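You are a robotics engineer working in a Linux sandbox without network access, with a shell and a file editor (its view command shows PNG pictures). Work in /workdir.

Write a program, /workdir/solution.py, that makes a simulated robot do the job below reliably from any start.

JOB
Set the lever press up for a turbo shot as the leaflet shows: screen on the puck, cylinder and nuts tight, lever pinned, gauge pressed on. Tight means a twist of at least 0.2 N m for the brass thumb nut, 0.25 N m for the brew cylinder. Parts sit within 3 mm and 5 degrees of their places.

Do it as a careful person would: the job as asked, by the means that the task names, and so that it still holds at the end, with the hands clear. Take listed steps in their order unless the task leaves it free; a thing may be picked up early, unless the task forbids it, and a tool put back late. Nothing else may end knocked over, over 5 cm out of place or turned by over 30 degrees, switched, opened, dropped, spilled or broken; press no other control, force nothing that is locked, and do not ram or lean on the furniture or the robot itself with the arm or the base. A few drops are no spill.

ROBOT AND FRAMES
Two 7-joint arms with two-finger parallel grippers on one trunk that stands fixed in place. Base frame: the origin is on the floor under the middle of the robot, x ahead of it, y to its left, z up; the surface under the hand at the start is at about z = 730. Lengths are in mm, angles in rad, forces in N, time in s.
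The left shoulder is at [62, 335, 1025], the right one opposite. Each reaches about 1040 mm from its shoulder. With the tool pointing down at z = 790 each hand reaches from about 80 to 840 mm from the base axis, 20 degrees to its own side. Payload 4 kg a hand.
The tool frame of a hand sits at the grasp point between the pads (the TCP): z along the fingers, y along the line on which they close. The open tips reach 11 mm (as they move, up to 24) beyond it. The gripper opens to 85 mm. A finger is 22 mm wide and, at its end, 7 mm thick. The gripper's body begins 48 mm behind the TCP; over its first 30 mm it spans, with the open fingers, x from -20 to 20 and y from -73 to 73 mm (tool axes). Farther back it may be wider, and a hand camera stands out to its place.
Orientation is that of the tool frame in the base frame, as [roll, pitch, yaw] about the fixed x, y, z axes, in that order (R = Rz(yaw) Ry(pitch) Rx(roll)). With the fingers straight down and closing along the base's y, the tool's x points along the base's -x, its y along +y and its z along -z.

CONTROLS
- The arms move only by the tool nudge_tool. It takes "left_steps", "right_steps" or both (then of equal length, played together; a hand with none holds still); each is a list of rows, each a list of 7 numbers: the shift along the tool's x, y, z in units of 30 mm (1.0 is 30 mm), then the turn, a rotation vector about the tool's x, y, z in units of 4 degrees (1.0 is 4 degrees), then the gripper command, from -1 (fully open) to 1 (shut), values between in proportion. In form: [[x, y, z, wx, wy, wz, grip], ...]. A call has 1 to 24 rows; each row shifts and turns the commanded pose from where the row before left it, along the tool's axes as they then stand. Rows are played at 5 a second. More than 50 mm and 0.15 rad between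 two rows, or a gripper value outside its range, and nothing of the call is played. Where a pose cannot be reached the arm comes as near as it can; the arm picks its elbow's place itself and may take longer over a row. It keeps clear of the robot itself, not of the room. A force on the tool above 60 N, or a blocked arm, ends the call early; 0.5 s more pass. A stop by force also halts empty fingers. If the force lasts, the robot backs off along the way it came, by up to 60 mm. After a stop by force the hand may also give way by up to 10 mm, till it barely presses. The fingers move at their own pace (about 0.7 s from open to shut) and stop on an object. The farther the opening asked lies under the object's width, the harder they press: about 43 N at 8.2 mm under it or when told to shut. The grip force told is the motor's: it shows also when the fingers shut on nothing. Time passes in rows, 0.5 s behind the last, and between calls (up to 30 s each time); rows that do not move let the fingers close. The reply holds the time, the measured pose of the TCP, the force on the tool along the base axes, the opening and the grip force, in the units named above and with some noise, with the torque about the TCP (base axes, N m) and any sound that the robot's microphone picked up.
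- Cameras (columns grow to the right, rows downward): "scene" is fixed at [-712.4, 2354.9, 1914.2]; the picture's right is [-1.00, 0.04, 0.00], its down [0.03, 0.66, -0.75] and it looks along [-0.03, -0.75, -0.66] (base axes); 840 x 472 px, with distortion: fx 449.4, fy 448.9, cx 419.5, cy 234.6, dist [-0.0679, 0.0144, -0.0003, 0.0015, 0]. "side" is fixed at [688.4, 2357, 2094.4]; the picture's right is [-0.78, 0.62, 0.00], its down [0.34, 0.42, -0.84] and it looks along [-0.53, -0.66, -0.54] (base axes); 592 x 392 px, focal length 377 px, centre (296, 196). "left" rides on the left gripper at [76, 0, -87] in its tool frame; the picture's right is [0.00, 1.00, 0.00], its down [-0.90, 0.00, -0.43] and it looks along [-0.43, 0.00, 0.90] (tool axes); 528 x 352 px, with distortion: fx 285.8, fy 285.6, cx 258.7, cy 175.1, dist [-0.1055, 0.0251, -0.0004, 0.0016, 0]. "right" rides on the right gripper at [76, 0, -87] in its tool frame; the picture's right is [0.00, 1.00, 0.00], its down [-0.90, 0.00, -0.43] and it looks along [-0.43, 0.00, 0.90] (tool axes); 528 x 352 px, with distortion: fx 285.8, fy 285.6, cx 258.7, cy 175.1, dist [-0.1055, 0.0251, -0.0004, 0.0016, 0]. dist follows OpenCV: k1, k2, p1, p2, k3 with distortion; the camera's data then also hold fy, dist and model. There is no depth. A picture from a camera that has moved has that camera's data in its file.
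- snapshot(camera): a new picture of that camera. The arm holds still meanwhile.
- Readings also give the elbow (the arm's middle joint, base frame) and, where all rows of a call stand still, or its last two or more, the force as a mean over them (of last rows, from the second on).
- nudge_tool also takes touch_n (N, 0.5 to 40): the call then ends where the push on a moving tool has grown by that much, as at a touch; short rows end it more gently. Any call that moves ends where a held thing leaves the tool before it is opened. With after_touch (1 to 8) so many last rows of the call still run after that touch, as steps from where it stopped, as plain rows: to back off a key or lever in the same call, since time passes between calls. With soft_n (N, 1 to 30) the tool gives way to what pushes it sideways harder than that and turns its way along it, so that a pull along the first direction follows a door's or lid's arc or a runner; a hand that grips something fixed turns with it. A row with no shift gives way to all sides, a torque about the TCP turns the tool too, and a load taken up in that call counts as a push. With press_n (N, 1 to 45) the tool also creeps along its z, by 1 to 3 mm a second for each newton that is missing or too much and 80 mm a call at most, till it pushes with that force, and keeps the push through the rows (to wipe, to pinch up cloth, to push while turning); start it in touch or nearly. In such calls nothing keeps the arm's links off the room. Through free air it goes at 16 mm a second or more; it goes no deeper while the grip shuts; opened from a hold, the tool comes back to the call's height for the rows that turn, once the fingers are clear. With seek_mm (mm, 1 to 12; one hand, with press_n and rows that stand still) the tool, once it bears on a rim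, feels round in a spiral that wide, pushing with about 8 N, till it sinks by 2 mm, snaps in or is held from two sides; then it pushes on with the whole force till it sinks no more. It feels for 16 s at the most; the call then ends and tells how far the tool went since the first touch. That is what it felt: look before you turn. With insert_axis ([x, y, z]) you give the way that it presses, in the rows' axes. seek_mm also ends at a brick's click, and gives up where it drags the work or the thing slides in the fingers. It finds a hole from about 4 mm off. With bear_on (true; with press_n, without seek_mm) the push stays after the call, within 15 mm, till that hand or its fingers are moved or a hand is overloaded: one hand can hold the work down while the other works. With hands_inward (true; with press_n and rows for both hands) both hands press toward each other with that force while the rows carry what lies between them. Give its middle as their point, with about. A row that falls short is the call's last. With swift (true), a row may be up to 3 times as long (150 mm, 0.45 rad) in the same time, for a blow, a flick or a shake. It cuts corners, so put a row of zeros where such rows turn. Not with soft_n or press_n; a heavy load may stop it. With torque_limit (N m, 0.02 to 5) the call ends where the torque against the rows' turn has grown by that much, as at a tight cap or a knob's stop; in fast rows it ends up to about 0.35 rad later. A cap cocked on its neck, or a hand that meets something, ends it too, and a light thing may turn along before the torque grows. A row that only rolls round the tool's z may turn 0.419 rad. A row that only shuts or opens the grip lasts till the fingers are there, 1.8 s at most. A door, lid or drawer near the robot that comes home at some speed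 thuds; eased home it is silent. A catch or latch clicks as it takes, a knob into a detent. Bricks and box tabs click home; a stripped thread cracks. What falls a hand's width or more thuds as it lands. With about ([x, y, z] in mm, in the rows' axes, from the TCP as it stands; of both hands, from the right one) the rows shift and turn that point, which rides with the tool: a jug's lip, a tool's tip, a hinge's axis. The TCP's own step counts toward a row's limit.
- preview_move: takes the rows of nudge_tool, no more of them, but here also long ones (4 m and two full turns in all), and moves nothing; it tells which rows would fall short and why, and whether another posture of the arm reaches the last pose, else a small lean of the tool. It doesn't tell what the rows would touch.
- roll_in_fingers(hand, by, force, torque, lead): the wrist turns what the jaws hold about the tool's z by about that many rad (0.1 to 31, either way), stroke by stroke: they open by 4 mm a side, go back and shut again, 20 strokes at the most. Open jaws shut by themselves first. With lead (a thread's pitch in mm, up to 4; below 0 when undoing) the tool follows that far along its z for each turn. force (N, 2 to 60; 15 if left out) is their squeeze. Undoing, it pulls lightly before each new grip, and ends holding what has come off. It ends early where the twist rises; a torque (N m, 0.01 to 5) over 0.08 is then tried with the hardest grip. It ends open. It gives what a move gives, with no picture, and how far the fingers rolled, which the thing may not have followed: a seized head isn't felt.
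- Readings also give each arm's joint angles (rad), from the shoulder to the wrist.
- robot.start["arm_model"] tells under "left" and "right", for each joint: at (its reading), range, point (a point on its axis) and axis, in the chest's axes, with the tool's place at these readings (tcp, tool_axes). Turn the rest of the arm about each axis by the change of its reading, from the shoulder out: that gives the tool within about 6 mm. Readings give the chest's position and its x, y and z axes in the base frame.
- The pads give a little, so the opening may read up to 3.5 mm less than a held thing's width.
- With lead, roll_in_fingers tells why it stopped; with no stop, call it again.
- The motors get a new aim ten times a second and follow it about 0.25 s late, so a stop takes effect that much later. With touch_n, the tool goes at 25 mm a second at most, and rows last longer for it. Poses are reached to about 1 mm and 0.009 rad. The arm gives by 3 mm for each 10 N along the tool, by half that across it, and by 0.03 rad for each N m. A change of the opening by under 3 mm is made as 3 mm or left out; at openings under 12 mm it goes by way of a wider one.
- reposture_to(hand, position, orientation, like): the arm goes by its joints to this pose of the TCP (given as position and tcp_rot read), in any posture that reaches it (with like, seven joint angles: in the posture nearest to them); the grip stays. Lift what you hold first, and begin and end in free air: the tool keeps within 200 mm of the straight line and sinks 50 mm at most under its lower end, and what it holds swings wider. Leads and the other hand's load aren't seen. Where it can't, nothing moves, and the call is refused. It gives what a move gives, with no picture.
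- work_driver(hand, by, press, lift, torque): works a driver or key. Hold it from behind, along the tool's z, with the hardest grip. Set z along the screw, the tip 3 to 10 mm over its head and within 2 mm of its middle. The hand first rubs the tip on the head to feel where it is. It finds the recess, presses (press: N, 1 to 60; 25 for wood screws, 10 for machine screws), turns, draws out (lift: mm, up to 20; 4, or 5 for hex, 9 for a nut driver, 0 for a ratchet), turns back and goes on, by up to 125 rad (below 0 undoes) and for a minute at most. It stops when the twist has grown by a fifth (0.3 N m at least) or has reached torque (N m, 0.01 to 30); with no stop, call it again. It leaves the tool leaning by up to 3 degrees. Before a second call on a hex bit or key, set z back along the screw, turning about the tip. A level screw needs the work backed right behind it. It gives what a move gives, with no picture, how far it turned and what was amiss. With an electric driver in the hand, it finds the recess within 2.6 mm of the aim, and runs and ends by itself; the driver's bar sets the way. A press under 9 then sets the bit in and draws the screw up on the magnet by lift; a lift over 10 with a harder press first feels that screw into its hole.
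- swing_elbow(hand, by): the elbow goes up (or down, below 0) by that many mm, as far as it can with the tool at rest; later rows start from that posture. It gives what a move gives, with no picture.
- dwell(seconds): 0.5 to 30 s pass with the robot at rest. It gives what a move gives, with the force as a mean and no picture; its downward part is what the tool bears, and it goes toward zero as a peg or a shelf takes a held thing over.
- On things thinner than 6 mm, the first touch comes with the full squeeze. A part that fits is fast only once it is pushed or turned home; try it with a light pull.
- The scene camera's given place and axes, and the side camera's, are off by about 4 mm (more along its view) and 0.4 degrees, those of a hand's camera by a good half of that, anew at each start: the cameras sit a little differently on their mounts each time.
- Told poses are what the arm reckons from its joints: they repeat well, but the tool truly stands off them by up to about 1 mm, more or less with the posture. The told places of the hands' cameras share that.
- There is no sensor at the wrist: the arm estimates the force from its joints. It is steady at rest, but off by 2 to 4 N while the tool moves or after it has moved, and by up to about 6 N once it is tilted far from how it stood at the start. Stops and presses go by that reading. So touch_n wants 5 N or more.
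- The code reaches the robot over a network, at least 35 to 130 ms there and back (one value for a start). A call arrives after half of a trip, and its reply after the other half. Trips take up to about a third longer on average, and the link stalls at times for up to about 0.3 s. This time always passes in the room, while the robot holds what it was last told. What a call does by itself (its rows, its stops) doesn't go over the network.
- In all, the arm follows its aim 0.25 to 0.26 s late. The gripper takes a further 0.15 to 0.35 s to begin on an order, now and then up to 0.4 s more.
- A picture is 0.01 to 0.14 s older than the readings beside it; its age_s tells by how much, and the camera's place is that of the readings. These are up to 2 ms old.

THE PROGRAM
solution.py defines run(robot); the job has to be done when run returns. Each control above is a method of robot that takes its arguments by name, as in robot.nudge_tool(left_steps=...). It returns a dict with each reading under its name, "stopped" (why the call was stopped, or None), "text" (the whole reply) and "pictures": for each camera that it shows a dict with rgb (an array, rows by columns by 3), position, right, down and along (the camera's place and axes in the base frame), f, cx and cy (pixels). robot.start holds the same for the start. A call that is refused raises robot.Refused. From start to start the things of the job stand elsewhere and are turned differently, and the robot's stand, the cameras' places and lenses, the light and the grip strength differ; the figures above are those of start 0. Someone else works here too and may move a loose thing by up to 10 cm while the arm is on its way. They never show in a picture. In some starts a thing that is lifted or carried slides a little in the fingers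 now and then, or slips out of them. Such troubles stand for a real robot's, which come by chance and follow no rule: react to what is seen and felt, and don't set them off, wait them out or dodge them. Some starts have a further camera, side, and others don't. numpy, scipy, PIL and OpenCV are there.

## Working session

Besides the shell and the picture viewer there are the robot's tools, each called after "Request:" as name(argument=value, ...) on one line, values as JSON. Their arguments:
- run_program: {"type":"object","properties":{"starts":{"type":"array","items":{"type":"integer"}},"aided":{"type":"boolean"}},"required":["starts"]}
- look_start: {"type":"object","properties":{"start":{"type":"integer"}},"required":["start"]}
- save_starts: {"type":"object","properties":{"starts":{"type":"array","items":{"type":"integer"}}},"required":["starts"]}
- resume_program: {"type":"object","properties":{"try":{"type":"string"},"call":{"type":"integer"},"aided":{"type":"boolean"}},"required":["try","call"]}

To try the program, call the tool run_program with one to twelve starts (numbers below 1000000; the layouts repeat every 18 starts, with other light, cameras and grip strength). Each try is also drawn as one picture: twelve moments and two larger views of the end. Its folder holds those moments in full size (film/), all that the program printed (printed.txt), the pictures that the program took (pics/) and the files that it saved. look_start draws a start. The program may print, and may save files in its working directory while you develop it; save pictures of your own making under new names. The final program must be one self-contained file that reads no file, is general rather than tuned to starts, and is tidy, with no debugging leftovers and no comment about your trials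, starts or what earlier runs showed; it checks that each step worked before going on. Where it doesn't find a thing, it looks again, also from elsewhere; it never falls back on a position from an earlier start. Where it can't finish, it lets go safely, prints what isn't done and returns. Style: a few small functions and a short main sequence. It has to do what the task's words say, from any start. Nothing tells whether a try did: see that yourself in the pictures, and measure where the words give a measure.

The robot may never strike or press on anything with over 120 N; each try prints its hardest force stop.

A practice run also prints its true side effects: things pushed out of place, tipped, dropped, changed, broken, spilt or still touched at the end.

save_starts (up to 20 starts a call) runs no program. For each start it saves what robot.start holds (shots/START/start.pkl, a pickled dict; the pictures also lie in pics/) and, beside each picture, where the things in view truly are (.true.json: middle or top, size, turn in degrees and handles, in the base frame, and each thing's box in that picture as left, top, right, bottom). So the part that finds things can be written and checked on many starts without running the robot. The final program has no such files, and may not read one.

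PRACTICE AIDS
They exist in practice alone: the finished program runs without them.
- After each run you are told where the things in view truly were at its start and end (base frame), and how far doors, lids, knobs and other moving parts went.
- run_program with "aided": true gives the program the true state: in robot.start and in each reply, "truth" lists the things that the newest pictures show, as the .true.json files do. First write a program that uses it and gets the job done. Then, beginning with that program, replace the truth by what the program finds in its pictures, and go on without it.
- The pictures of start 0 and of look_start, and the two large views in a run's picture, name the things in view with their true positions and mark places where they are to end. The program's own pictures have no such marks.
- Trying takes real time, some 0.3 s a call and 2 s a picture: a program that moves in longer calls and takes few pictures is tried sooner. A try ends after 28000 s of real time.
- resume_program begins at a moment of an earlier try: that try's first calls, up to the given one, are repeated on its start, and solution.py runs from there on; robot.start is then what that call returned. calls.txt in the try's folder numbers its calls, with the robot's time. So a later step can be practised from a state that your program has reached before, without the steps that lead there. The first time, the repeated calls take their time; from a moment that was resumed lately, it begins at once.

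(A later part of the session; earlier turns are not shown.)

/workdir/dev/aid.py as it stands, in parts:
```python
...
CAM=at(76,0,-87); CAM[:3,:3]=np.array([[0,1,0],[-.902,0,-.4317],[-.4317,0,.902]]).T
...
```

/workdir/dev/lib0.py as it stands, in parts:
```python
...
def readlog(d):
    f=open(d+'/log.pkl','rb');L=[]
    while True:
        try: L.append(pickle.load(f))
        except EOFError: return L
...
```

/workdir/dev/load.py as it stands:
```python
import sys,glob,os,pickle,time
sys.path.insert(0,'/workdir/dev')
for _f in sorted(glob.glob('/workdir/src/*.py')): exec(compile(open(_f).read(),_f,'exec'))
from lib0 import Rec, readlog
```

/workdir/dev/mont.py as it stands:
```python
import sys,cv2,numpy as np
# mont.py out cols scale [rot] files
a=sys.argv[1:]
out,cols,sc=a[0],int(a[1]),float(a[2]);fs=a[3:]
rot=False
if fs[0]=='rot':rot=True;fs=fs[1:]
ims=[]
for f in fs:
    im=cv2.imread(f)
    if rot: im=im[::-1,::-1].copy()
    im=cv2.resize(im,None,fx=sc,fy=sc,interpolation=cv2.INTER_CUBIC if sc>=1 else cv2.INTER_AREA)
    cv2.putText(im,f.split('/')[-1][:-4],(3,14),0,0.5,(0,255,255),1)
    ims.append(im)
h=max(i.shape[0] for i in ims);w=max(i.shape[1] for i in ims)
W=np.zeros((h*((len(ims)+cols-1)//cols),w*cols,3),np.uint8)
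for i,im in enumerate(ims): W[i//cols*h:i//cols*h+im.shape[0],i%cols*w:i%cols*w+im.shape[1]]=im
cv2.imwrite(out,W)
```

View /workdir/v/a.png

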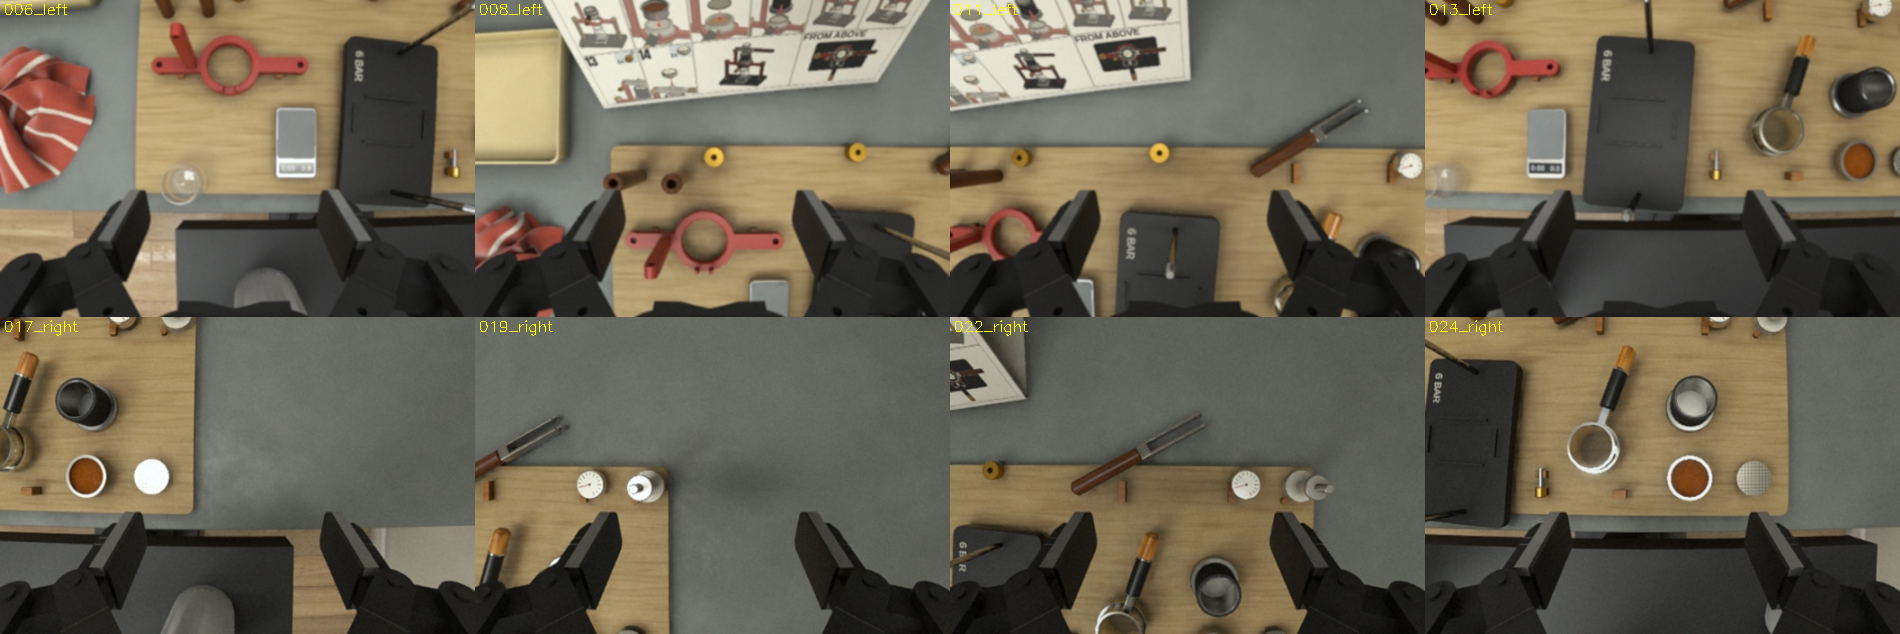

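Request:
run_program(starts=[3,5,6,7,8,9,10,11,12,13,14,15], aided=true)

```text
start 3: the program ran to its end; ended at 37 s after 20 calls; force stops 0; side effects: none; picture: runs/029_start3/film.png
truly, at the start (base frame, mm): press base middle [462.0, -79.0, 822.0], turned -91.0 degrees; slim scale middle [303.0, 53.0, 747.0], turned -15.0 degrees; shot glass middle [328.0, 241.0, 771.0], turned 13.0 degrees; walnut pillar middle [569.0, 295.0, 795.0], turned -91.0 degrees; walnut pillar middle [569.0, 233.0, 795.0], turned -91.0 degrees; red press bridge middle [440.0, 212.0, 801.0], turned 83.0 degrees; press portafilter middle [386.0, -253.0, 762.0], turned -91.0 degrees; tamped basket middle [342.0, -348.0, 752.0], turned -91.0 degrees; small puck screen middle [341.0, -440.0, 753.0], turned -91.0 degrees; press piston middle [467.0, -451.0, 783.0], turned 105.0 degrees; press lever middle [641.0, -312.0, 742.0], turned -76.0 degrees; hinge pin middle [336.0, -74.0, 748.0], turned -52.0 degrees; brass thumb nut middle [541.0, 145.0, 747.0], turned 44.0 degrees; brass thumb nut middle [572.0, 67.0, 747.0], turned 118.0 degrees; brew cylinder middle [464.0, -353.0, 768.0], turned -99.0 degrees; pressure gauge middle [528.0, -490.0, 751.0], turned -4.0 degrees
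truly, at the end (base frame, mm): press base middle [462.0, -79.0, 822.0], turned -91.0 degrees; slim scale middle [303.0, 53.0, 747.0], turned -15.0 degrees; shot glass middle [328.0, 241.0, 771.0], turned 13.0 degrees; walnut pillar middle [569.0, 295.0, 795.0], turned -91.0 degrees; walnut pillar middle [569.0, 233.0, 795.0], turned -91.0 degrees; red press bridge middle [440.0, 212.0, 801.0], turned 83.0 degrees; press portafilter middle [386.0, -253.0, 762.0], turned -91.0 degrees; tamped basket middle [342.0, -348.0, 752.0], turned -91.0 degrees; small puck screen middle [341.0, -440.0, 753.0], turned -91.0 degrees; press piston middle [467.0, -451.0, 783.0], turned 105.0 degrees; press lever middle [641.0, -312.0, 742.0], turned -76.0 degrees; hinge pin middle [336.0, -74.0, 748.0], turned -52.0 degrees; brass thumb nut middle [541.0, 145.0, 747.0], turned 44.0 degrees; brew cylinder middle [464.0, -353.0, 768.0], turned -99.0 degrees; pressure gauge middle [528.0, -490.0, 751.0], turned -4.0 degrees; red towel middle [395.0, 500.0, 749.0], its own corners [[416.0, 523.0, 731.0], [459.0, 400.0, 732.0], [418.0, 393.0, 731.0], [295.0, 560.0, 731.0]], 32% lying open

start 5: the program ran to its end; ended at 35 s after 20 calls; force stops 0; side effects: none; picture: runs/029_start5/film.png
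truly, at the start (base frame, mm): press base middle [504.0, -52.0, 822.0], turned -89.0 degrees; slim scale middle [404.0, 131.0, 747.0], turned -89.0 degrees; shot glass middle [366.0, 330.0, 771.0], turned -131.0 degrees; walnut pillar middle [601.0, 324.0, 795.0], turned -89.0 degrees; walnut pillar middle [602.0, 262.0, 795.0], turned -89.0 degrees; red press bridge middle [513.0, 228.0, 805.0], turned -89.0 degrees; press portafilter middle [432.0, -229.0, 762.0], turned -89.0 degrees; tamped basket middle [391.0, -324.0, 752.0], turned -89.0 degrees; small puck screen middle [392.0, -416.0, 753.0], turned -89.0 degrees; press piston middle [523.0, -458.0, 783.0], turned -131.0 degrees; press lever middle [617.0, -265.0, 759.0], turned -89.0 degrees; brass thumb nut middle [654.0, 322.0, 744.0], turned 159.0 degrees; brass thumb nut middle [617.0, 94.0, 747.0], turned -101.0 degrees; brew cylinder middle [542.0, -334.0, 768.0], turned -46.0 degrees; pressure gauge middle [656.0, -447.0, 751.0], turned 52.0 degrees; press parts board middle [492.0, -53.0, 746.0], turned -89.0 degrees
truly, at the end (base frame, mm): press base middle [504.0, -52.0, 822.0], turned -89.0 degrees; slim scale middle [404.0, 131.0, 747.0], turned -89.0 degrees; shot glass middle [366.0, 330.0, 771.0], turned -131.0 degrees; walnut pillar middle [601.0, 324.0, 795.0], turned -89.0 degrees; walnut pillar middle [602.0, 262.0, 795.0], turned -89.0 degrees; red press bridge middle [513.0, 228.0, 805.0], turned -89.0 degrees; press portafilter middle [432.0, -229.0, 762.0], turned -89.0 degrees; tamped basket middle [391.0, -324.0, 752.0], turned -89.0 degrees; small puck screen middle [392.0, -416.0, 753.0], turned -89.0 degrees; press piston middle [523.0, -458.0, 783.0], turned -131.0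 degrees; press lever middle [617.0, -265.0, 759.0], turned -89.0 degrees; hinge pin middle [355.0, -72.0, 748.0], turned 148.0 degrees; brew cylinder middle [542.0, -334.0, 768.0], turned -46.0 degrees; pressure gauge middle [656.0, -447.0, 751.0], turned 52.0 degrees; red towel middle [445.0, 550.0, 749.0], its own corners [[466.0, 573.0, 731.0], [509.0, 450.0, 732.0], [468.0, 443.0, 731.0], [345.0, 610.0, 731.0]], 32% lying open

start 6: the program ran to its end; ended at 39 s after 20 calls; force stops 0; side effects: none; picture: runs/029_start6/film.png
truly, at the start (base frame, mm): press base middle [442.0, -2.0, 822.0], turned -88.0 degrees; slim scale middle [302.0, 142.0, 747.0], turned 175.0 degrees; shot glass middle [312.0, 374.0, 771.0], turned 129.0 degrees; walnut pillar middle [530.0, 377.0, 795.0], turned -88.0 degrees; walnut pillar middle [532.0, 315.0, 795.0], turned -88.0 degrees; red press bridge middle [444.0, 278.0, 805.0], turned -88.0 degrees; press portafilter middle [375.0, -180.0, 762.0], turned -88.0 degrees; tamped basket middle [326.0, -286.0, 752.0], turned -124.0 degrees; small puck screen middle [340.0, -369.0, 753.0], turned -88.0 degrees; press piston middle [481.0, -362.0, 783.0], turned 153.0 degrees; press lever middle [561.0, -212.0, 759.0], turned -88.0 degrees; hinge pin middle [602.0, 63.0, 738.0], turned 23.0 degrees; brass thumb nut middle [593.0, 218.0, 742.0], turned 10.0 degrees; brass thumb nut middle [555.0, 161.0, 747.0], turned -144.0 degrees; brew cylinder middle [467.0, -258.0, 768.0], turned -87.0 degrees; pressure gauge middle [585.0, -398.0, 751.0], turned -123.0 degrees
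truly, at the end (base frame, mm): press base middle [442.0, -2.0, 822.0], turned -88.0 degrees; slim scale middle [302.0, 142.0, 747.0], turned 175.0 degrees; shot glass middle [312.0, 374.0, 771.0], turned 129.0 degrees; walnut pillar middle [530.0, 377.0, 795.0], turned -88.0 degrees; walnut pillar middle [532.0, 315.0, 795.0], turned -88.0 degrees; red press bridge middle [444.0, 278.0, 805.0], turned -88.0 degrees; press portafilter middle [375.0, -180.0, 762.0], turned -88.0 degrees; tamped basket middle [326.0, -286.0, 752.0], turned -124.0 degrees; small puck screen middle [340.0, -369.0, 753.0], turned -88.0 degrees; press piston middle [481.0, -362.0, 783.0], turned 153.0 degrees; press lever middle [561.0, -212.0, 759.0], turned -88.0 degrees; hinge pin middle [602.0, 63.0, 738.0], turned 23.0 degrees; brass thumb nut middle [593.0, 218.0, 742.0], turned 10.0 degrees; brew cylinder middle [467.0, -258.0, 768.0], turned -87.0 degrees; pressure gauge middle [585.0, -398.0, 751.0], turned -123.0 degrees; red towel middle [395.0, 600.0, 749.0], its own corners [[416.0, 622.0, 731.0], [459.0, 500.0, 732.0], [418.0, 493.0, 731.0], [295.0, 660.0, 731.0]], 32% lying open

start 7: the program ran to its end; ended at 38 s after 20 calls; force stops 0; side effects: none; picture: runs/029_start7/film.png
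truly, at the start (base frame, mm): press base middle [509.0, 7.0, 822.0], turned -91.0 degrees; slim scale middle [654.0, 25.0, 747.0], turned -172.0 degrees; shot glass middle [354.0, 241.0, 771.0], turned 2.0 degrees; walnut pillar middle [617.0, 380.0, 795.0], turned -91.0 degrees; walnut pillar middle [616.0, 318.0, 795.0], turned -91.0 degrees; red press bridge middle [506.0, 321.0, 803.0], turned 75.0 degrees; press portafilter middle [432.0, -167.0, 762.0], turned -91.0 degrees; tamped basket middle [371.0, -260.0, 752.0], turned -169.0 degrees; small puck screen middle [386.0, -353.0, 753.0], turned -91.0 degrees; press piston middle [475.0, -491.0, 748.0], turned -167.0 degrees; press lever middle [615.0, -209.0, 759.0], turned -91.0 degrees; hinge pin middle [361.0, 57.0, 748.0], turned 59.0 degrees; brass thumb nut middle [405.0, 364.0, 747.0], turned 67.0 degrees; brass thumb nut middle [549.0, 166.0, 747.0], turned 150.0 degrees; brew cylinder middle [556.0, -263.0, 768.0], turned -179.0 degrees; pressure gauge middle [574.0, -409.0, 751.0], turned 162.0 degrees
truly, at the end (base frame, mm): press base middle [509.0, 7.0, 822.0], turned -91.0 degrees; slim scale middle [654.0, 25.0, 747.0], turned -172.0 degrees; shot glass middle [354.0, 241.0, 771.0], turned 2.0 degrees; walnut pillar middle [617.0, 380.0, 795.0], turned -91.0 degrees; walnut pillar middle [616.0, 318.0, 795.0], turned -91.0 degrees; red press bridge middle [506.0, 321.0, 803.0], turned 75.0 degrees; press portafilter middle [432.0, -167.0, 762.0], turned -91.0 degrees; tamped basket middle [371.0, -260.0, 752.0], turned -169.0 degrees; small puck screen middle [386.0, -353.0, 753.0], turned -91.0 degrees; press piston middle [475.0, -491.0, 748.0], turned -167.0 degrees; press lever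 middle [615.0, -209.0, 759.0], turned -91.0 degrees; hinge pin middle [361.0, 57.0, 748.0], turned 59.0 degrees; brass thumb nut middle [405.0, 364.0, 747.0], turned 67.0 degrees; brass thumb nut middle [549.0, 166.0, 747.0], turned 150.0 degrees; brew cylinder middle [556.0, -263.0, 768.0], turned -179.0 degrees; pressure gauge middle [574.0, -409.0, 751.0], turned 162.0 degrees

start 8: the program ran to its end; ended at 36 s after 20 calls; force stops 0; side effects: none; picture: runs/029_start8/film.png
truly, at the start (base frame, mm): press base middle [411.0, 6.0, 822.0], turned -89.0 degrees; slim scale middle [312.0, 190.0, 747.0], turned -89.0 degrees; shot glass middle [298.0, 332.0, 771.0], turned -111.0 degrees; walnut pillar middle [510.0, 382.0, 795.0], turned -89.0 degrees; walnut pillar middle [511.0, 320.0, 795.0], turned -89.0 degrees; red press bridge middle [421.0, 286.0, 805.0], turned -89.0 degrees; press portafilter middle [339.0, -170.0, 762.0], turned -89.0 degrees; tamped basket middle [297.0, -265.0, 752.0], turned -89.0 degrees; small puck screen middle [297.0, -357.0, 753.0], turned -89.0 degrees; press piston middle [546.0, -396.0, 783.0], turned 171.0 degrees; press lever middle [555.0, -203.0, 751.0], turned -114.0 degrees; hinge pin middle [296.0, 126.0, 748.0], turned -151.0 degrees; brass thumb nut middle [517.0, 261.0, 747.0], turned -129.0 degrees; brass thumb nut middle [541.0, 118.0, 747.0], turned 157.0 degrees; brew cylinder middle [400.0, -283.0, 768.0], turned -14.0 degrees; pressure gauge middle [460.0, -412.0, 751.0], turned 141.0 degrees
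truly, at the end (base frame, mm): press base middle [411.0, 6.0, 822.0], turned -89.0 degrees; slim scale middle [312.0, 190.0, 747.0], turned -89.0 degrees; shot glass middle [298.0, 332.0, 771.0], turned -111.0 degrees; walnut pillar middle [510.0, 382.0, 795.0], turned -89.0 degrees; walnut pillar middle [511.0, 320.0, 795.0], turned -89.0 degrees; red press bridge middle [421.0, 286.0, 805.0], turned -89.0 degrees; press portafilter middle [339.0, -170.0, 762.0], turned -89.0 degrees; tamped basket middle [297.0, -265.0, 752.0], turned -89.0 degrees; small puck screen middle [297.0, -357.0, 753.0], turned -89.0 degrees; press piston middle [546.0, -396.0, 783.0], turned 171.0 degrees; press lever middle [555.0, -203.0, 751.0], turned -114.0 degrees; hinge pin middle [296.0, 126.0, 748.0], turned -151.0 degrees; brass thumb nut middle [517.0, 261.0, 747.0], turned -129.0 degrees; brass thumb nut middle [541.0, 118.0, 747.0], turned 157.0 degrees; brew cylinder middle [400.0, -283.0, 768.0], turned -14.0 degrees; pressure gauge middle [460.0, -412.0, 751.0], turned 141.0 degrees

start 9: the program ran to its end; ended at 37 s after 20 calls; force stops 0; side effects: none; picture: runs/029_start9/film.png
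truly, at the start (base frame, mm): press base middle [545.0, 57.0, 822.0], turned -88.0 degrees; slim scale middle [414.0, 235.0, 747.0], turned -65.0 degrees; shot glass middle [448.0, 363.0, 771.0], turned 149.0 degrees; walnut pillar middle [635.0, 436.0, 795.0], turned -88.0 degrees; walnut pillar middle [637.0, 374.0, 795.0], turned -88.0 degrees; red press bridge middle [549.0, 338.0, 805.0], turned -88.0 degrees; press portafilter middle [478.0, -120.0, 762.0], turned -88.0 degrees; tamped basket middle [414.0, -231.0, 752.0], turned 172.0 degrees; small puck screen middle [441.0, -308.0, 753.0], turned -88.0 degrees; press piston middle [520.0, -347.0, 783.0], turned 172.0 degrees; press lever middle [712.0, -122.0, 741.0], turned -88.0 degrees; hinge pin middle [443.0, 137.0, 748.0], turned 33.0 degrees; brass thumb nut middle [450.0, 439.0, 747.0], turned 80.0 degrees; brass thumb nut middle [382.0, 141.0, 747.0], turned -115.0 degrees; brew cylinder middle [538.0, -215.0, 768.0], turned -88.0 degrees; pressure gauge middle [661.0, -370.0, 742.0], turned 86.0 degrees
truly, at the end (base frame, mm): press base middle [545.0, 57.0, 822.0], turned -88.0 degrees; slim scale middle [414.0, 235.0, 747.0], turned -65.0 degrees; shot glass middle [448.0, 363.0, 771.0], turned 149.0 degrees; walnut pillar middle [635.0, 436.0, 795.0], turned -88.0 degrees; walnut pillar middle [637.0, 374.0, 795.0], turned -88.0 degrees; red press bridge middle [549.0, 338.0, 805.0], turned -88.0 degrees; press portafilter middle [478.0, -120.0, 762.0], turned -88.0 degrees; tamped basket middle [414.0, -231.0, 752.0], turned 172.0 degrees; small puck screen middle [441.0, -308.0, 753.0], turned -88.0 degrees; press piston middle [520.0, -347.0, 783.0], turned 172.0 degrees; press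 lever middle [712.0, -122.0, 741.0], turned -88.0 degrees; hinge pin middle [443.0, 137.0, 748.0], turned 33.0 degrees; brass thumb nut middle [450.0, 439.0, 747.0], turned 80.0 degrees; brass thumb nut middle [382.0, 141.0, 747.0], turned -115.0 degrees; brew cylinder middle [538.0, -215.0, 768.0], turned -88.0 degrees; pressure gauge middle [661.0, -370.0, 742.0], turned 86.0 degrees

start 10: the program ran to its end; ended at 37 s after 20 calls; force stops 0; side effects: none; picture: runs/029_start10/film.png
truly, at the start (base frame, mm): press base middle [506.0, 60.0, 822.0], turned 17.0 degrees; slim scale middle [362.0, 219.0, 747.0], turned -89.0 degrees; shot glass middle [316.0, 299.0, 771.0], turned -144.0 degrees; walnut pillar middle [559.0, 412.0, 795.0], turned -89.0 degrees; walnut pillar middle [560.0, 350.0, 795.0], turned -89.0 degrees; red press bridge middle [471.0, 316.0, 805.0], turned -89.0 degrees; press portafilter middle [390.0, -140.0, 762.0], turned -89.0 degrees; tamped basket middle [334.0, -232.0, 752.0], turned 148.0 degrees; small puck screen middle [350.0, -328.0, 753.0], turned -89.0 degrees; press piston middle [478.0, -337.0, 783.0], turned 130.0 degrees; press lever middle [575.0, -177.0, 759.0], turned -89.0 degrees; hinge pin middle [323.0, 86.0, 748.0], turned -16.0 degrees; brass thumb nut middle [559.0, 453.0, 747.0], turned -15.0 degrees; brass thumb nut middle [567.0, 220.0, 747.0], turned -89.0 degrees; brew cylinder middle [502.0, -245.0, 768.0], turned 134.0 degrees; pressure gauge middle [612.0, -328.0, 751.0], turned 135.0 degrees
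truly, at the end (base frame, mm): press base middle [506.0, 60.0, 822.0], turned 17.0 degrees; slim scale middle [362.0, 219.0, 747.0], turned -89.0 degrees; shot glass middle [316.0, 299.0, 771.0], turned -144.0 degrees; walnut pillar middle [559.0, 412.0, 795.0], turned -89.0 degrees; walnut pillar middle [560.0, 350.0, 795.0], turned -89.0 degrees; red press bridge middle [471.0, 316.0, 805.0], turned -89.0 degrees; press portafilter middle [390.0, -140.0, 762.0], turned -89.0 degrees; tamped basket middle [334.0, -232.0, 752.0], turned 148.0 degrees; small puck screen middle [350.0, -328.0, 753.0], turned -89.0 degrees; press piston middle [478.0, -337.0, 783.0], turned 130.0 degrees; press lever middle [575.0, -177.0, 759.0], turned -89.0 degrees; hinge pin middle [323.0, 86.0, 748.0], turned -16.0 degrees; brass thumb nut middle [567.0, 220.0, 747.0], turned -89.0 degrees; brew cylinder middle [502.0, -245.0, 768.0], turned 134.0 degrees; pressure gauge middle [612.0, -328.0, 751.0], turned 135.0 degrees; red towel middle [395.0, 650.0, 749.0], its own corners [[416.0, 673.0, 731.0], [459.0, 550.0, 732.0], [418.0, 543.0, 731.0], [295.0, 710.0, 731.0]], 32% lying open

start 11: the program ran to its end; ended at 38 s after 20 calls; force stops 0; side effects: none; picture: runs/029_start11/film.png
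truly, at the start (base frame, mm): press base middle [462.0, 5.0, 822.0], turned -90.0 degrees; slim scale middle [365.0, 190.0, 747.0], turned -90.0 degrees; shot glass middle [344.0, 384.0, 771.0], turned 66.0 degrees; walnut pillar middle [565.0, 380.0, 795.0], turned -90.0 degrees; walnut pillar middle [565.0, 318.0, 795.0], turned -90.0 degrees; red press bridge middle [475.0, 285.0, 805.0], turned -90.0 degrees; press portafilter middle [388.0, -170.0, 762.0], turned -90.0 degrees; tamped basket middle [316.0, -270.0, 752.0], turned 19.0 degrees; small puck screen middle [345.0, -357.0, 753.0], turned -90.0 degrees; press piston middle [482.0, -409.0, 783.0], turned 76.0 degrees; press lever middle [572.0, -209.0, 759.0], turned -90.0 degrees; hinge pin middle [600.0, 42.0, 748.0], turned -132.0 degrees; brass thumb nut middle [617.0, 401.0, 744.0], turned 38.0 degrees; brass thumb nut middle [340.0, 97.0, 747.0], turned -113.0 degrees; brew cylinder middle [497.0, -271.0, 768.0], turned -134.0 degrees; pressure gauge middle [595.0, -361.0, 751.0], turned 89.0 degrees
truly, at the end (base frame, mm): press base middle [462.0, 5.0, 822.0], turned -90.0 degrees; slim scale middle [365.0, 190.0, 747.0], turned -90.0 degrees; shot glass middle [344.0, 384.0, 771.0], turned 66.0 degrees; walnut pillar middle [565.0, 380.0, 795.0], turned -90.0 degrees; walnut pillar middle [565.0, 318.0, 795.0], turned -90.0 degrees; red press bridge middle [475.0, 285.0, 805.0], turned -90.0 degrees; press portafilter middle [388.0, -170.0, 762.0], turned -90.0 degrees; tamped basket middle [316.0, -270.0, 752.0], turned 19.0 degrees; small puck screen middle [345.0, -357.0, 753.0], turned -90.0 degrees; press piston middle [482.0, -409.0, 783.0], turned 76.0 degrees; press lever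 middle [572.0, -209.0, 759.0], turned -90.0 degrees; hinge pin middle [600.0, 42.0, 748.0], turned -132.0 degrees; brass thumb nut middle [340.0, 97.0, 747.0], turned -113.0 degrees; brew cylinder middle [497.0, -271.0, 768.0], turned -134.0 degrees; pressure gauge middle [595.0, -361.0, 751.0], turned 89.0 degrees; red towel middle [395.0, 600.0, 749.0], its own corners [[416.0, 623.0, 731.0], [459.0, 500.0, 732.0], [418.0, 493.0, 731.0], [295.0, 660.0, 731.0]], 32% lying open

start 12: the program ran to its end; ended at 36 s after 20 calls; force stops 0; side effects: none; picture: runs/029_start12/film.png
truly, at the start (base frame, mm): press base middle [453.0, 29.0, 822.0], turned -92.0 degrees; slim scale middle [363.0, 217.0, 747.0], turned -92.0 degrees; shot glass middle [302.0, 378.0, 771.0], turned 78.0 degrees; walnut pillar middle [570.0, 400.0, 795.0], turned -92.0 degrees; walnut pillar middle [567.0, 338.0, 795.0], turned -92.0 degrees; red press bridge middle [476.0, 308.0, 805.0], turned -92.0 degrees; press portafilter middle [372.0, -144.0, 762.0], turned -92.0 degrees; tamped basket middle [287.0, -245.0, 752.0], turned -152.0 degrees; small puck screen middle [322.0, -329.0, 753.0], turned -92.0 degrees; press piston middle [403.0, -364.0, 783.0], turned -66.0 degrees; press lever middle [555.0, -190.0, 759.0], turned -92.0 degrees; hinge pin middle [562.0, 0.0, 748.0], turned 6.0 degrees; brass thumb nut middle [347.0, 285.0, 747.0], turned 169.0 degrees; brass thumb nut middle [613.0, 83.0, 743.0], turned 161.0 degrees; brew cylinder middle [426.0, -243.0, 768.0], turned -92.0 degrees; pressure gauge middle [501.0, -359.0, 751.0], turned 0.0 degrees
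truly, at the end (base frame, mm): press base middle [453.0, 29.0, 822.0], turned -92.0 degrees; slim scale middle [363.0, 217.0, 747.0], turned -92.0 degrees; shot glass middle [302.0, 378.0, 771.0], turned 78.0 degrees; walnut pillar middle [570.0, 400.0, 795.0], turned -92.0 degrees; walnut pillar middle [567.0, 338.0, 795.0], turned -92.0 degrees; red press bridge middle [476.0, 308.0, 805.0], turned -92.0 degrees; press portafilter middle [372.0, -144.0, 762.0], turned -92.0 degrees; tamped basket middle [287.0, -245.0, 752.0], turned -152.0 degrees; small puck screen middle [322.0, -329.0, 753.0], turned -92.0 degrees; press piston middle [403.0, -364.0, 783.0], turned -66.0 degrees; press lever middle [555.0, -190.0, 759.0], turned -92.0 degrees; brass thumb nut middle [347.0, 285.0, 747.0], turned 169.0 degrees; brass thumb nut middle [613.0, 83.0, 743.0], turned 161.0 degrees; brew cylinder middle [426.0, -243.0, 768.0], turned -92.0 degrees; pressure gauge middle [501.0, -359.0, 751.0], turned 0.0 degrees; red towel middle [395.0, 650.0, 749.0], its own corners [[416.0, 672.0, 731.0], [459.0, 550.0, 732.0], [418.0, 543.0, 731.0], [295.0, 710.0, 731.0]], 32% lying open

start 13: the program ran to its end; ended at 40 s after 20 calls; force stops 0; side effects: none; picture: runs/029_start13/film.png
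truly, at the start (base frame, mm): press base middle [412.0, 105.0, 822.0], turned -90.0 degrees; slim scale middle [315.0, 290.0, 747.0], turned -90.0 degrees; shot glass middle [283.0, 405.0, 771.0], turned 134.0 degrees; walnut pillar middle [515.0, 480.0, 795.0], turned -90.0 degrees; walnut pillar middle [515.0, 418.0, 795.0], turned -90.0 degrees; red press bridge middle [425.0, 385.0, 805.0], turned -90.0 degrees; press portafilter middle [338.0, -70.0, 762.0], turned -90.0 degrees; tamped basket middle [295.0, -165.0, 752.0], turned -90.0 degrees; small puck screen middle [295.0, -257.0, 753.0], turned -90.0 degrees; press piston middle [427.0, -288.0, 783.0], turned -140.0 degrees; press lever middle [576.0, -53.0, 751.0], turned -178.0 degrees; hinge pin middle [295.0, 193.0, 748.0], turned -85.0 degrees; brass thumb nut middle [347.0, 506.0, 747.0], turned 165.0 degrees; brass thumb nut middle [225.0, 249.0, 742.0], turned -78.0 degrees; brew cylinder middle [458.0, -167.0, 768.0], turned 9.0 degrees; pressure gauge middle [557.0, -178.0, 751.0], turned 139.0 degrees
truly, at the end (base frame, mm): press base middle [412.0, 105.0, 822.0], turned -90.0 degrees; slim scale middle [315.0, 290.0, 747.0], turned -90.0 degrees; shot glass middle [283.0, 405.0, 771.0], turned 134.0 degrees; walnut pillar middle [515.0, 480.0, 795.0], turned -90.0 degrees; walnut pillar middle [515.0, 418.0, 795.0], turned -90.0 degrees; red press bridge middle [425.0, 385.0, 805.0], turned -90.0 degrees; press portafilter middle [338.0, -70.0, 762.0], turned -90.0 degrees; tamped basket middle [295.0, -165.0, 752.0], turned -90.0 degrees; small puck screen middle [295.0, -257.0, 753.0], turned -90.0 degrees; press piston middle [427.0, -288.0, 783.0], turned -140.0 degrees; press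 lever middle [576.0, -53.0, 751.0], turned -178.0 degrees; hinge pin middle [295.0, 193.0, 748.0], turned -85.0 degrees; brass thumb nut middle [347.0, 506.0, 747.0], turned 165.0 degrees; brass thumb nut middle [225.0, 249.0, 742.0], turned -78.0 degrees; brew cylinder middle [458.0, -167.0, 768.0], turned 9.0 degrees; pressure gauge middle [557.0, -178.0, 751.0], turned 139.0 degrees

start 14: the program ran to its end; ended at 36 s after 20 calls; force stops 0; side effects: none; picture: runs/029_start14/film.png
truly, at the start (base frame, mm): press base middle [520.0, -91.0, 822.0], turned -91.0 degrees; slim scale middle [395.0, 0.0, 747.0], turned -160.0 degrees; shot glass middle [443.0, 206.0, 771.0], turned -57.0 degrees; walnut pillar middle [632.0, 281.0, 795.0], turned -91.0 degrees; walnut pillar middle [631.0, 219.0, 795.0], turned -91.0 degrees; red press bridge middle [540.0, 188.0, 805.0], turned -91.0 degrees; press portafilter middle [442.0, -265.0, 762.0], turned -91.0 degrees; tamped basket middle [369.0, -355.0, 752.0], turned -79.0 degrees; small puck screen middle [395.0, -451.0, 753.0], turned -91.0 degrees; press piston middle [497.0, -504.0, 783.0], turned 143.0 degrees; press lever middle [695.0, -373.0, 747.0], turned 176.0 degrees; hinge pin middle [698.0, -143.0, 738.0], turned -176.0 degrees; brass thumb nut middle [557.0, 336.0, 743.0], turned 143.0 degrees; brass thumb nut middle [630.0, 42.0, 747.0], turned -30.0 degrees; brew cylinder middle [497.0, -363.0, 768.0], turned -91.0 degrees; pressure gauge middle [596.0, -493.0, 751.0], turned -174.0 degrees
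truly, at the end (base frame, mm): press base middle [520.0, -91.0, 822.0], turned -91.0 degrees; slim scale middle [395.0, 0.0, 747.0], turned -160.0 degrees; shot glass middle [443.0, 206.0, 771.0], turned -57.0 degrees; walnut pillar middle [632.0, 281.0, 795.0], turned -91.0 degrees; walnut pillar middle [631.0, 219.0, 795.0], turned -91.0 degrees; red press bridge middle [540.0, 188.0, 805.0], turned -91.0 degrees; press portafilter middle [442.0, -265.0, 762.0], turned -91.0 degrees; tamped basket middle [369.0, -355.0, 752.0], turned -79.0 degrees; small puck screen middle [395.0, -451.0, 753.0], turned -91.0 degrees; press piston middle [497.0, -504.0, 783.0], turned 143.0 degrees; press lever middle [695.0, -373.0, 747.0], turned 176.0 degrees; hinge pin middle [698.0, -143.0, 738.0], turned -176.0 degrees; brass thumb nut middle [557.0, 336.0, 743.0], turned 143.0 degrees; brass thumb nut middle [630.0, 42.0, 747.0], turned -30.0 degrees; brew cylinder middle [497.0, -363.0, 768.0], turned -91.0 degrees; pressure gauge middle [596.0, -493.0, 751.0], turned -174.0 degrees

start 15: the program ran to its end; ended at 37 s after 20 calls; force stops 0; side effects: none; picture: runs/029_start15/film.png
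truly, at the start (base frame, mm): press base middle [459.0, -35.0, 822.0], turned 94.0 degrees; slim scale middle [365.0, 140.0, 747.0], turned -90.0 degrees; shot glass middle [349.0, 299.0, 771.0], turned -9.0 degrees; walnut pillar middle [565.0, 330.0, 795.0], turned -90.0 degrees; walnut pillar middle [565.0, 268.0, 795.0], turned -90.0 degrees; red press bridge middle [475.0, 235.0, 805.0], turned -90.0 degrees; press portafilter middle [388.0, -220.0, 762.0], turned -90.0 degrees; tamped basket middle [345.0, -315.0, 752.0], turned -90.0 degrees; small puck screen middle [345.0, -407.0, 753.0], turned -90.0 degrees; press piston middle [485.0, -452.0, 783.0], turned -141.0 degrees; press lever middle [572.0, -259.0, 759.0], turned -90.0 degrees; hinge pin middle [344.0, 63.0, 748.0], turned 92.0 degrees; brass thumb nut middle [596.0, -46.0, 747.0], turned -170.0 degrees; brew cylinder middle [445.0, -317.0, 768.0], turned -90.0 degrees; pressure gauge middle [569.0, -451.0, 751.0], turned 73.0 degrees; press parts board middle [450.0, -45.0, 746.0], turned -90.0 degrees
truly, at the end (base frame, mm): press base middle [459.0, -35.0, 822.0], turned 94.0 degrees; slim scale middle [365.0, 140.0, 747.0], turned -90.0 degrees; shot glass middle [349.0, 299.0, 771.0], turned -9.0 degrees; walnut pillar middle [565.0, 330.0, 795.0], turned -90.0 degrees; walnut pillar middle [565.0, 268.0, 795.0], turned -90.0 degrees; red press bridge middle [475.0, 235.0, 805.0], turned -90.0 degrees; press portafilter middle [388.0, -220.0, 762.0], turned -90.0 degrees; tamped basket middle [345.0, -315.0, 752.0], turned -90.0 degrees; small puck screen middle [345.0, -407.0, 753.0], turned -90.0 degrees; press piston middle [485.0, -452.0, 783.0], turned -141.0 degrees; press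 lever middle [572.0, -259.0, 759.0], turned -90.0 degrees; hinge pin middle [344.0, 63.0, 748.0], turned 92.0 degrees; brass thumb nut middle [596.0, -46.0, 747.0], turned -170.0 degrees; brew cylinder middle [445.0, -317.0, 768.0], turned -90.0 degrees; pressure gauge middle [569.0, -451.0, 751.0], turned 73.0 degrees; red towel middle [395.0, 550.0, 749.0], its own corners [[416.0, 573.0, 731.0], [459.0, 450.0, 732.0], [418.0, 443.0, 731.0], [295.0, 610.0, 731.0]], 32% lying open
```

Request:
run_program(starts=[16,71], aided=true)

```text
start 16: the program ran to its end; ended at 35 s after 20 calls; force stops 0; side effects: none; picture: runs/030_start16/film.png
truly, at the start (base frame, mm): press base middle [600.0, 2.0, 822.0], turned -91.0 degrees; slim scale middle [447.0, 107.0, 747.0], turned 17.0 degrees; shot glass middle [450.0, 293.0, 771.0], turned 179.0 degrees; walnut pillar middle [708.0, 376.0, 795.0], turned -91.0 degrees; walnut pillar middle [707.0, 314.0, 795.0], turned -91.0 degrees; red press bridge middle [617.0, 282.0, 805.0], turned -91.0 degrees; press portafilter middle [524.0, -172.0, 762.0], turned -91.0 degrees; tamped basket middle [480.0, -266.0, 752.0], turned -91.0 degrees; small puck screen middle [479.0, -358.0, 753.0], turned -91.0 degrees; press piston middle [570.0, -411.0, 783.0], turned 99.0 degrees; press lever middle [733.0, -235.0, 751.0], turned 156.0 degrees; hinge pin middle [433.0, -64.0, 748.0], turned 47.0 degrees; brass thumb nut middle [510.0, 401.0, 747.0], turned -176.0 degrees; brass thumb nut middle [500.0, -28.0, 747.0], turned 10.0 degrees; brew cylinder middle [580.0, -270.0, 768.0], turned -91.0 degrees; pressure gauge middle [665.0, -326.0, 751.0], turned 27.0 degrees
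truly, at the end (base frame, mm): press base middle [600.0, 2.0, 822.0], turned -91.0 degrees; slim scale middle [447.0, 107.0, 747.0], turned 17.0 degrees; shot glass middle [450.0, 293.0, 771.0], turned 179.0 degrees; walnut pillar middle [708.0, 376.0, 795.0], turned -91.0 degrees; walnut pillar middle [707.0, 314.0, 795.0], turned -91.0 degrees; red press bridge middle [617.0, 282.0, 805.0], turned -91.0 degrees; press portafilter middle [524.0, -172.0, 762.0], turned -91.0 degrees; tamped basket middle [480.0, -266.0, 752.0], turned -91.0 degrees; small puck screen middle [479.0, -358.0, 753.0], turned -91.0 degrees; press piston middle [570.0, -411.0, 783.0], turned 99.0 degrees; press lever middle [733.0, -235.0, 751.0], turned 156.0 degrees; hinge pin middle [433.0, -64.0, 748.0], turned 47.0 degrees; brass thumb nut middle [510.0, 401.0, 747.0], turned -176.0 degrees; brass thumb nut middle [500.0, -28.0, 747.0], turned 10.0 degrees; brew cylinder middle [580.0, -270.0, 768.0], turned -91.0 degrees; pressure gauge middle [665.0, -326.0, 751.0], turned 27.0 degrees

start 71: the program ran to its end; ended at 40 s after 20 calls; force stops 0; side effects: none; picture: runs/030_start71/film.png
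truly, at the start (base frame, mm): press base middle [413.0, -92.0, 822.0], turned -91.0 degrees; slim scale middle [276.0, -29.0, 747.0], turned -30.0 degrees; shot glass middle [335.0, 234.0, 771.0], turned -43.0 degrees; walnut pillar middle [524.0, 281.0, 795.0], turned -91.0 degrees; walnut pillar middle [523.0, 219.0, 795.0], turned -91.0 degrees; red press bridge middle [432.0, 188.0, 805.0], turned -91.0 degrees; press portafilter middle [335.0, -265.0, 762.0], turned -91.0 degrees; tamped basket middle [290.0, -359.0, 752.0], turned -91.0 degrees; small puck screen middle [288.0, -451.0, 753.0], turned -91.0 degrees; press piston middle [388.0, -459.0, 783.0], turned -91.0 degrees; press lever middle [518.0, -308.0, 759.0], turned -91.0 degrees; hinge pin middle [226.0, 126.0, 738.0], turned -179.0 degrees; brass thumb nut middle [338.0, 114.0, 747.0], turned -30.0 degrees; brass thumb nut middle [557.0, -7.0, 747.0], turned -170.0 degrees; brew cylinder middle [390.0, -363.0, 768.0], turned -91.0 degrees; pressure gauge middle [324.0, -522.0, 742.0], turned -157.0 degrees
truly, at the end (base frame, mm): press base middle [413.0, -92.0, 822.0], turned -91.0 degrees; slim scale middle [276.0, -29.0, 747.0], turned -30.0 degrees; shot glass middle [335.0, 234.0, 771.0], turned -43.0 degrees; walnut pillar middle [524.0, 281.0, 795.0], turned -91.0 degrees; walnut pillar middle [523.0, 219.0, 795.0], turned -91.0 degrees; red press bridge middle [432.0, 188.0, 805.0], turned -91.0 degrees; press portafilter middle [335.0, -265.0, 762.0], turned -91.0 degrees; tamped basket middle [290.0, -359.0, 752.0], turned -91.0 degrees; small puck screen middle [288.0, -451.0, 753.0], turned -91.0 degrees; press piston middle [388.0, -459.0, 783.0], turned -91.0 degrees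; press lever middle [518.0, -308.0, 759.0], turned -91.0 degrees; hinge pin middle [226.0, 126.0, 738.0], turned -179.0 degrees; brass thumb nut middle [338.0, 114.0, 747.0], turned -30.0 degrees; brew cylinder middle [390.0, -363.0, 768.0], turned -91.0 degrees; pressure gauge middle [324.0, -522.0, 742.0], turned -157.0 degrees; red towel middle [345.0, 500.0, 749.0], its own corners [[366.0, 522.0, 731.0], [409.0, 400.0, 732.0], [368.0, 393.0, 731.0], [245.0, 560.0, 731.0]], 32% lying open
```

```bash
cd /workdir; ls runs | tail -18 | tr '\n' ' '; python3 dev/mont.py v/a.png 4 0.9 $(for d in runs/02[89]_* runs/030_*; do ls $d/pics/*right.png | tail -1; done | tail -16)
```

```text
028_start0 028_start1 028_start2 028_start4 029_start10 029_start11 029_start12 029_start13 029_start14 029_start15 029_start3 029_start5 029_start6 029_start7 029_start8 029_start9 030_start16 030_start71 
```

View /workdir/v/a.png

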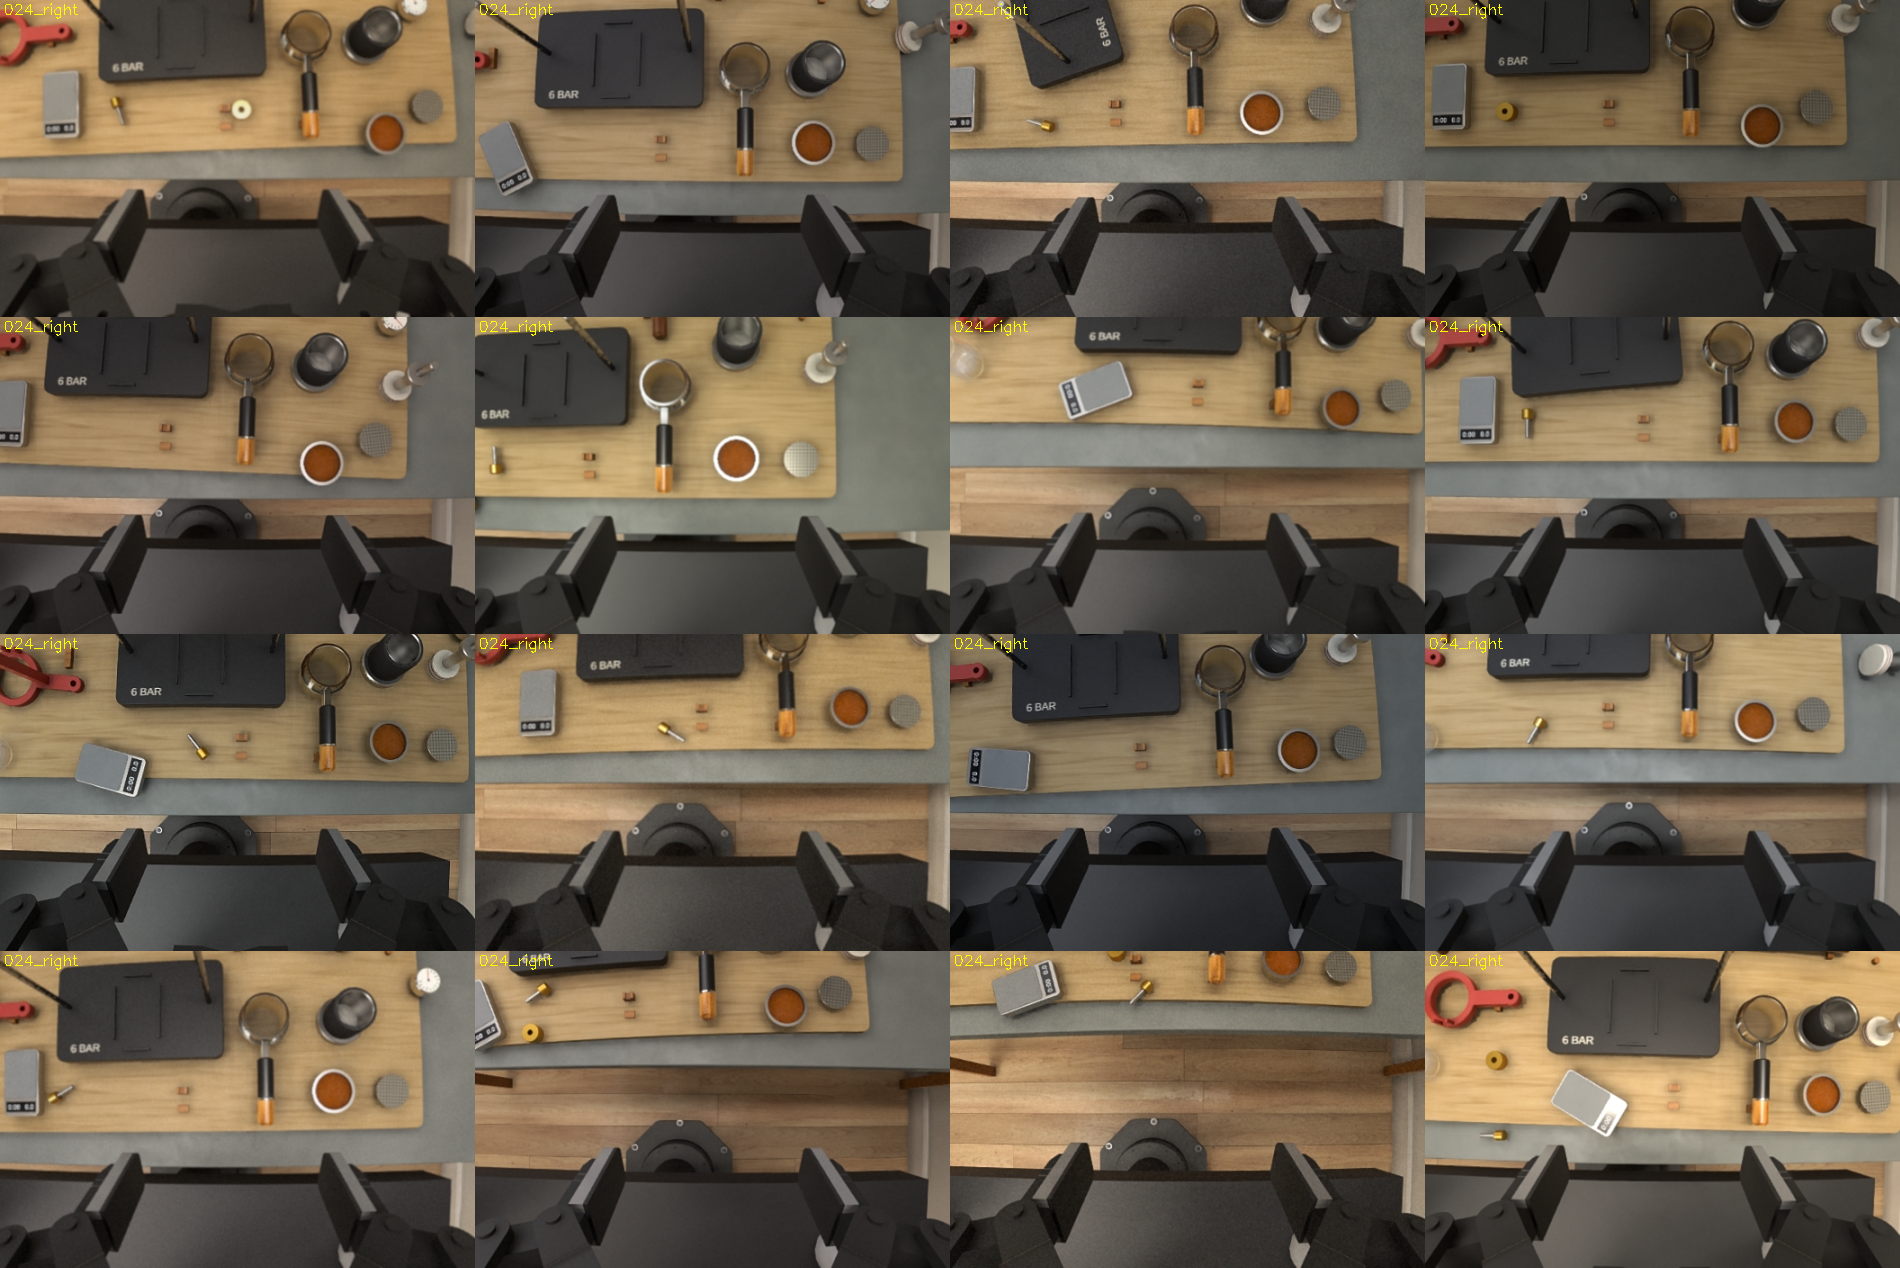

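```bash
cd /workdir; cat > dev/data.py <<'E'
import sys; sys.path.insert(0,'/workdir/dev')
from load import *
import json
SURVEYS={int(d.split('start')[1]):d for d in glob.glob('/workdir/runs/02[89]_*')+glob.glob('/workdir/runs/030_*')}
SURVEYS=dict(sorted(SURVEYS.items()))
def toolpose(r,h):
    T=at(*r[h+'_position']); T[:3,:3]=Rotation.from_euler('xyz',r[h+'_tcp_rot']).as_matrix(); return T
def shots(run):
    """(index, side, picture, last reading, truth)"""
    out=[]
    for i,(n,k,r) in enumerate(readlog(run)):
        if n=='snapshot':
            if k['camera'] in('left','right'): out.append((i,k['camera'],r['pictures'][k['camera']],last,r.get('truth')))
        elif 'left_position' in r: last=r
    return out
def tile(ims,cols):
    h=max(i.shape[0] for i in ims);w=max(i.shape[1] for i in ims)
    W=np.zeros((h*((len(ims)+cols-1)//cols),w*cols,3),np.uint8)
    for i,im in enumerate(ims): W[i//cols*h:i//cols*h+im.shape[0],i%cols*w:i%cols*w+im.shape[1]]=im
    return W
E
cat > /tmp/t.py <<'E'
import sys; sys.path.insert(0,'/workdir/dev')
from data import *
ims=[]
for s,h in((71,'left'),(10,'right')):
    S=[x[2]['rgb'].astype(float) for x in shots(SURVEYS[s]) if x[1]==h]
    m=np.mean(S,0)[185:352,60:460]; m=255*(m/255)**.6
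    ims.append(cv2.resize(m[...,::-1].astype(np.uint8),None,fx=4,fy=4,interpolation=cv2.INTER_CUBIC))
cv2.imwrite('v/a.png',tile(ims,1))
from aid import CAM
for s in (0,3,71):
  for i,h,p,r,t in shots(SURVEYS[s])[::2]:
    C=at(*p['position']);C[:3,:3]=np.array([p['right'],p['down'],p['along']]).T
    M=inv(toolpose(r,h))@C; print(s,h,M[:3,3],np.round(M[:3,2],4).tolist(),p['f'],p['cx'],p['cy'],p['dist'].tolist())
E
python3 /tmp/t.py
```

```text
0 left [ 75.45   0.14 -85.9 ] [-0.4294, 0.0012, 0.9031] 285.8 258.7 175.1 [-0.1055, 0.0251, -0.0004, 0.0016, 0.0]
0 left [ 74.99   1.25 -86.18] [-0.428, 0.0, 0.9038] 285.8 258.7 175.1 [-0.1055, 0.0251, -0.0004, 0.0016, 0.0]
0 right [ 75.63   0.36 -87.12] [-0.4297, -0.0004, 0.903] 285.8 258.7 175.1 [-0.1055, 0.0251, -0.0004, 0.0016, 0.0]
0 right [ 75.41   0.35 -87.12] [-0.4284, -0.0002, 0.9036] 285.8 258.7 175.1 [-0.1055, 0.0251, -0.0004, 0.0016, 0.0]
3 left [ 74.68   0.3  -86.31] [-0.4294, 0.0006, 0.9031] 285.8 258.7 175.1 [-0.1055, 0.0251, -0.0004, 0.0016, 0.0]
3 left [ 74.76   0.29 -86.75] [-0.429, 0.0009, 0.9033] 285.8 258.7 175.1 [-0.1055, 0.0251, -0.0004, 0.0016, 0.0]
3 right [ 75.46  -0.12 -87.27] [-0.4294, -0.001, 0.9031] 285.8 258.7 175.1 [-0.1055, 0.0251, -0.0004, 0.0016, 0.0]
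3 right [ 75.47  -0.46 -87.07] [-0.4305, -0.0006, 0.9026] 285.8 258.7 175.1 [-0.1055, 0.0251, -0.0004, 0.0016, 0.0]
71 left [ 75.71  -0.18 -86.15] [-0.4287, -0.0001, 0.9035] 285.8 258.7 175.1 [-0.1055, 0.0251, -0.0004, 0.0016, 0.0]
71 left [ 75.97   0.03 -85.71] [-0.4294, 0.0003, 0.9031] 285.8 258.7 175.1 [-0.1055, 0.0251, -0.0004, 0.0016, 0.0]
71 right [ 75.96   0.62 -87.13] [-0.4298, -0.0, 0.9029] 285.8 258.7 175.1 [-0.1055, 0.0251, -0.0004, 0.0016, 0.0]
71 right [ 75.54   0.39 -87.13] [-0.4282, -0.0003, 0.9037] 285.8 258.7 175.1 [-0.1055, 0.0251, -0.0004, 0.0016, 0.0]
```

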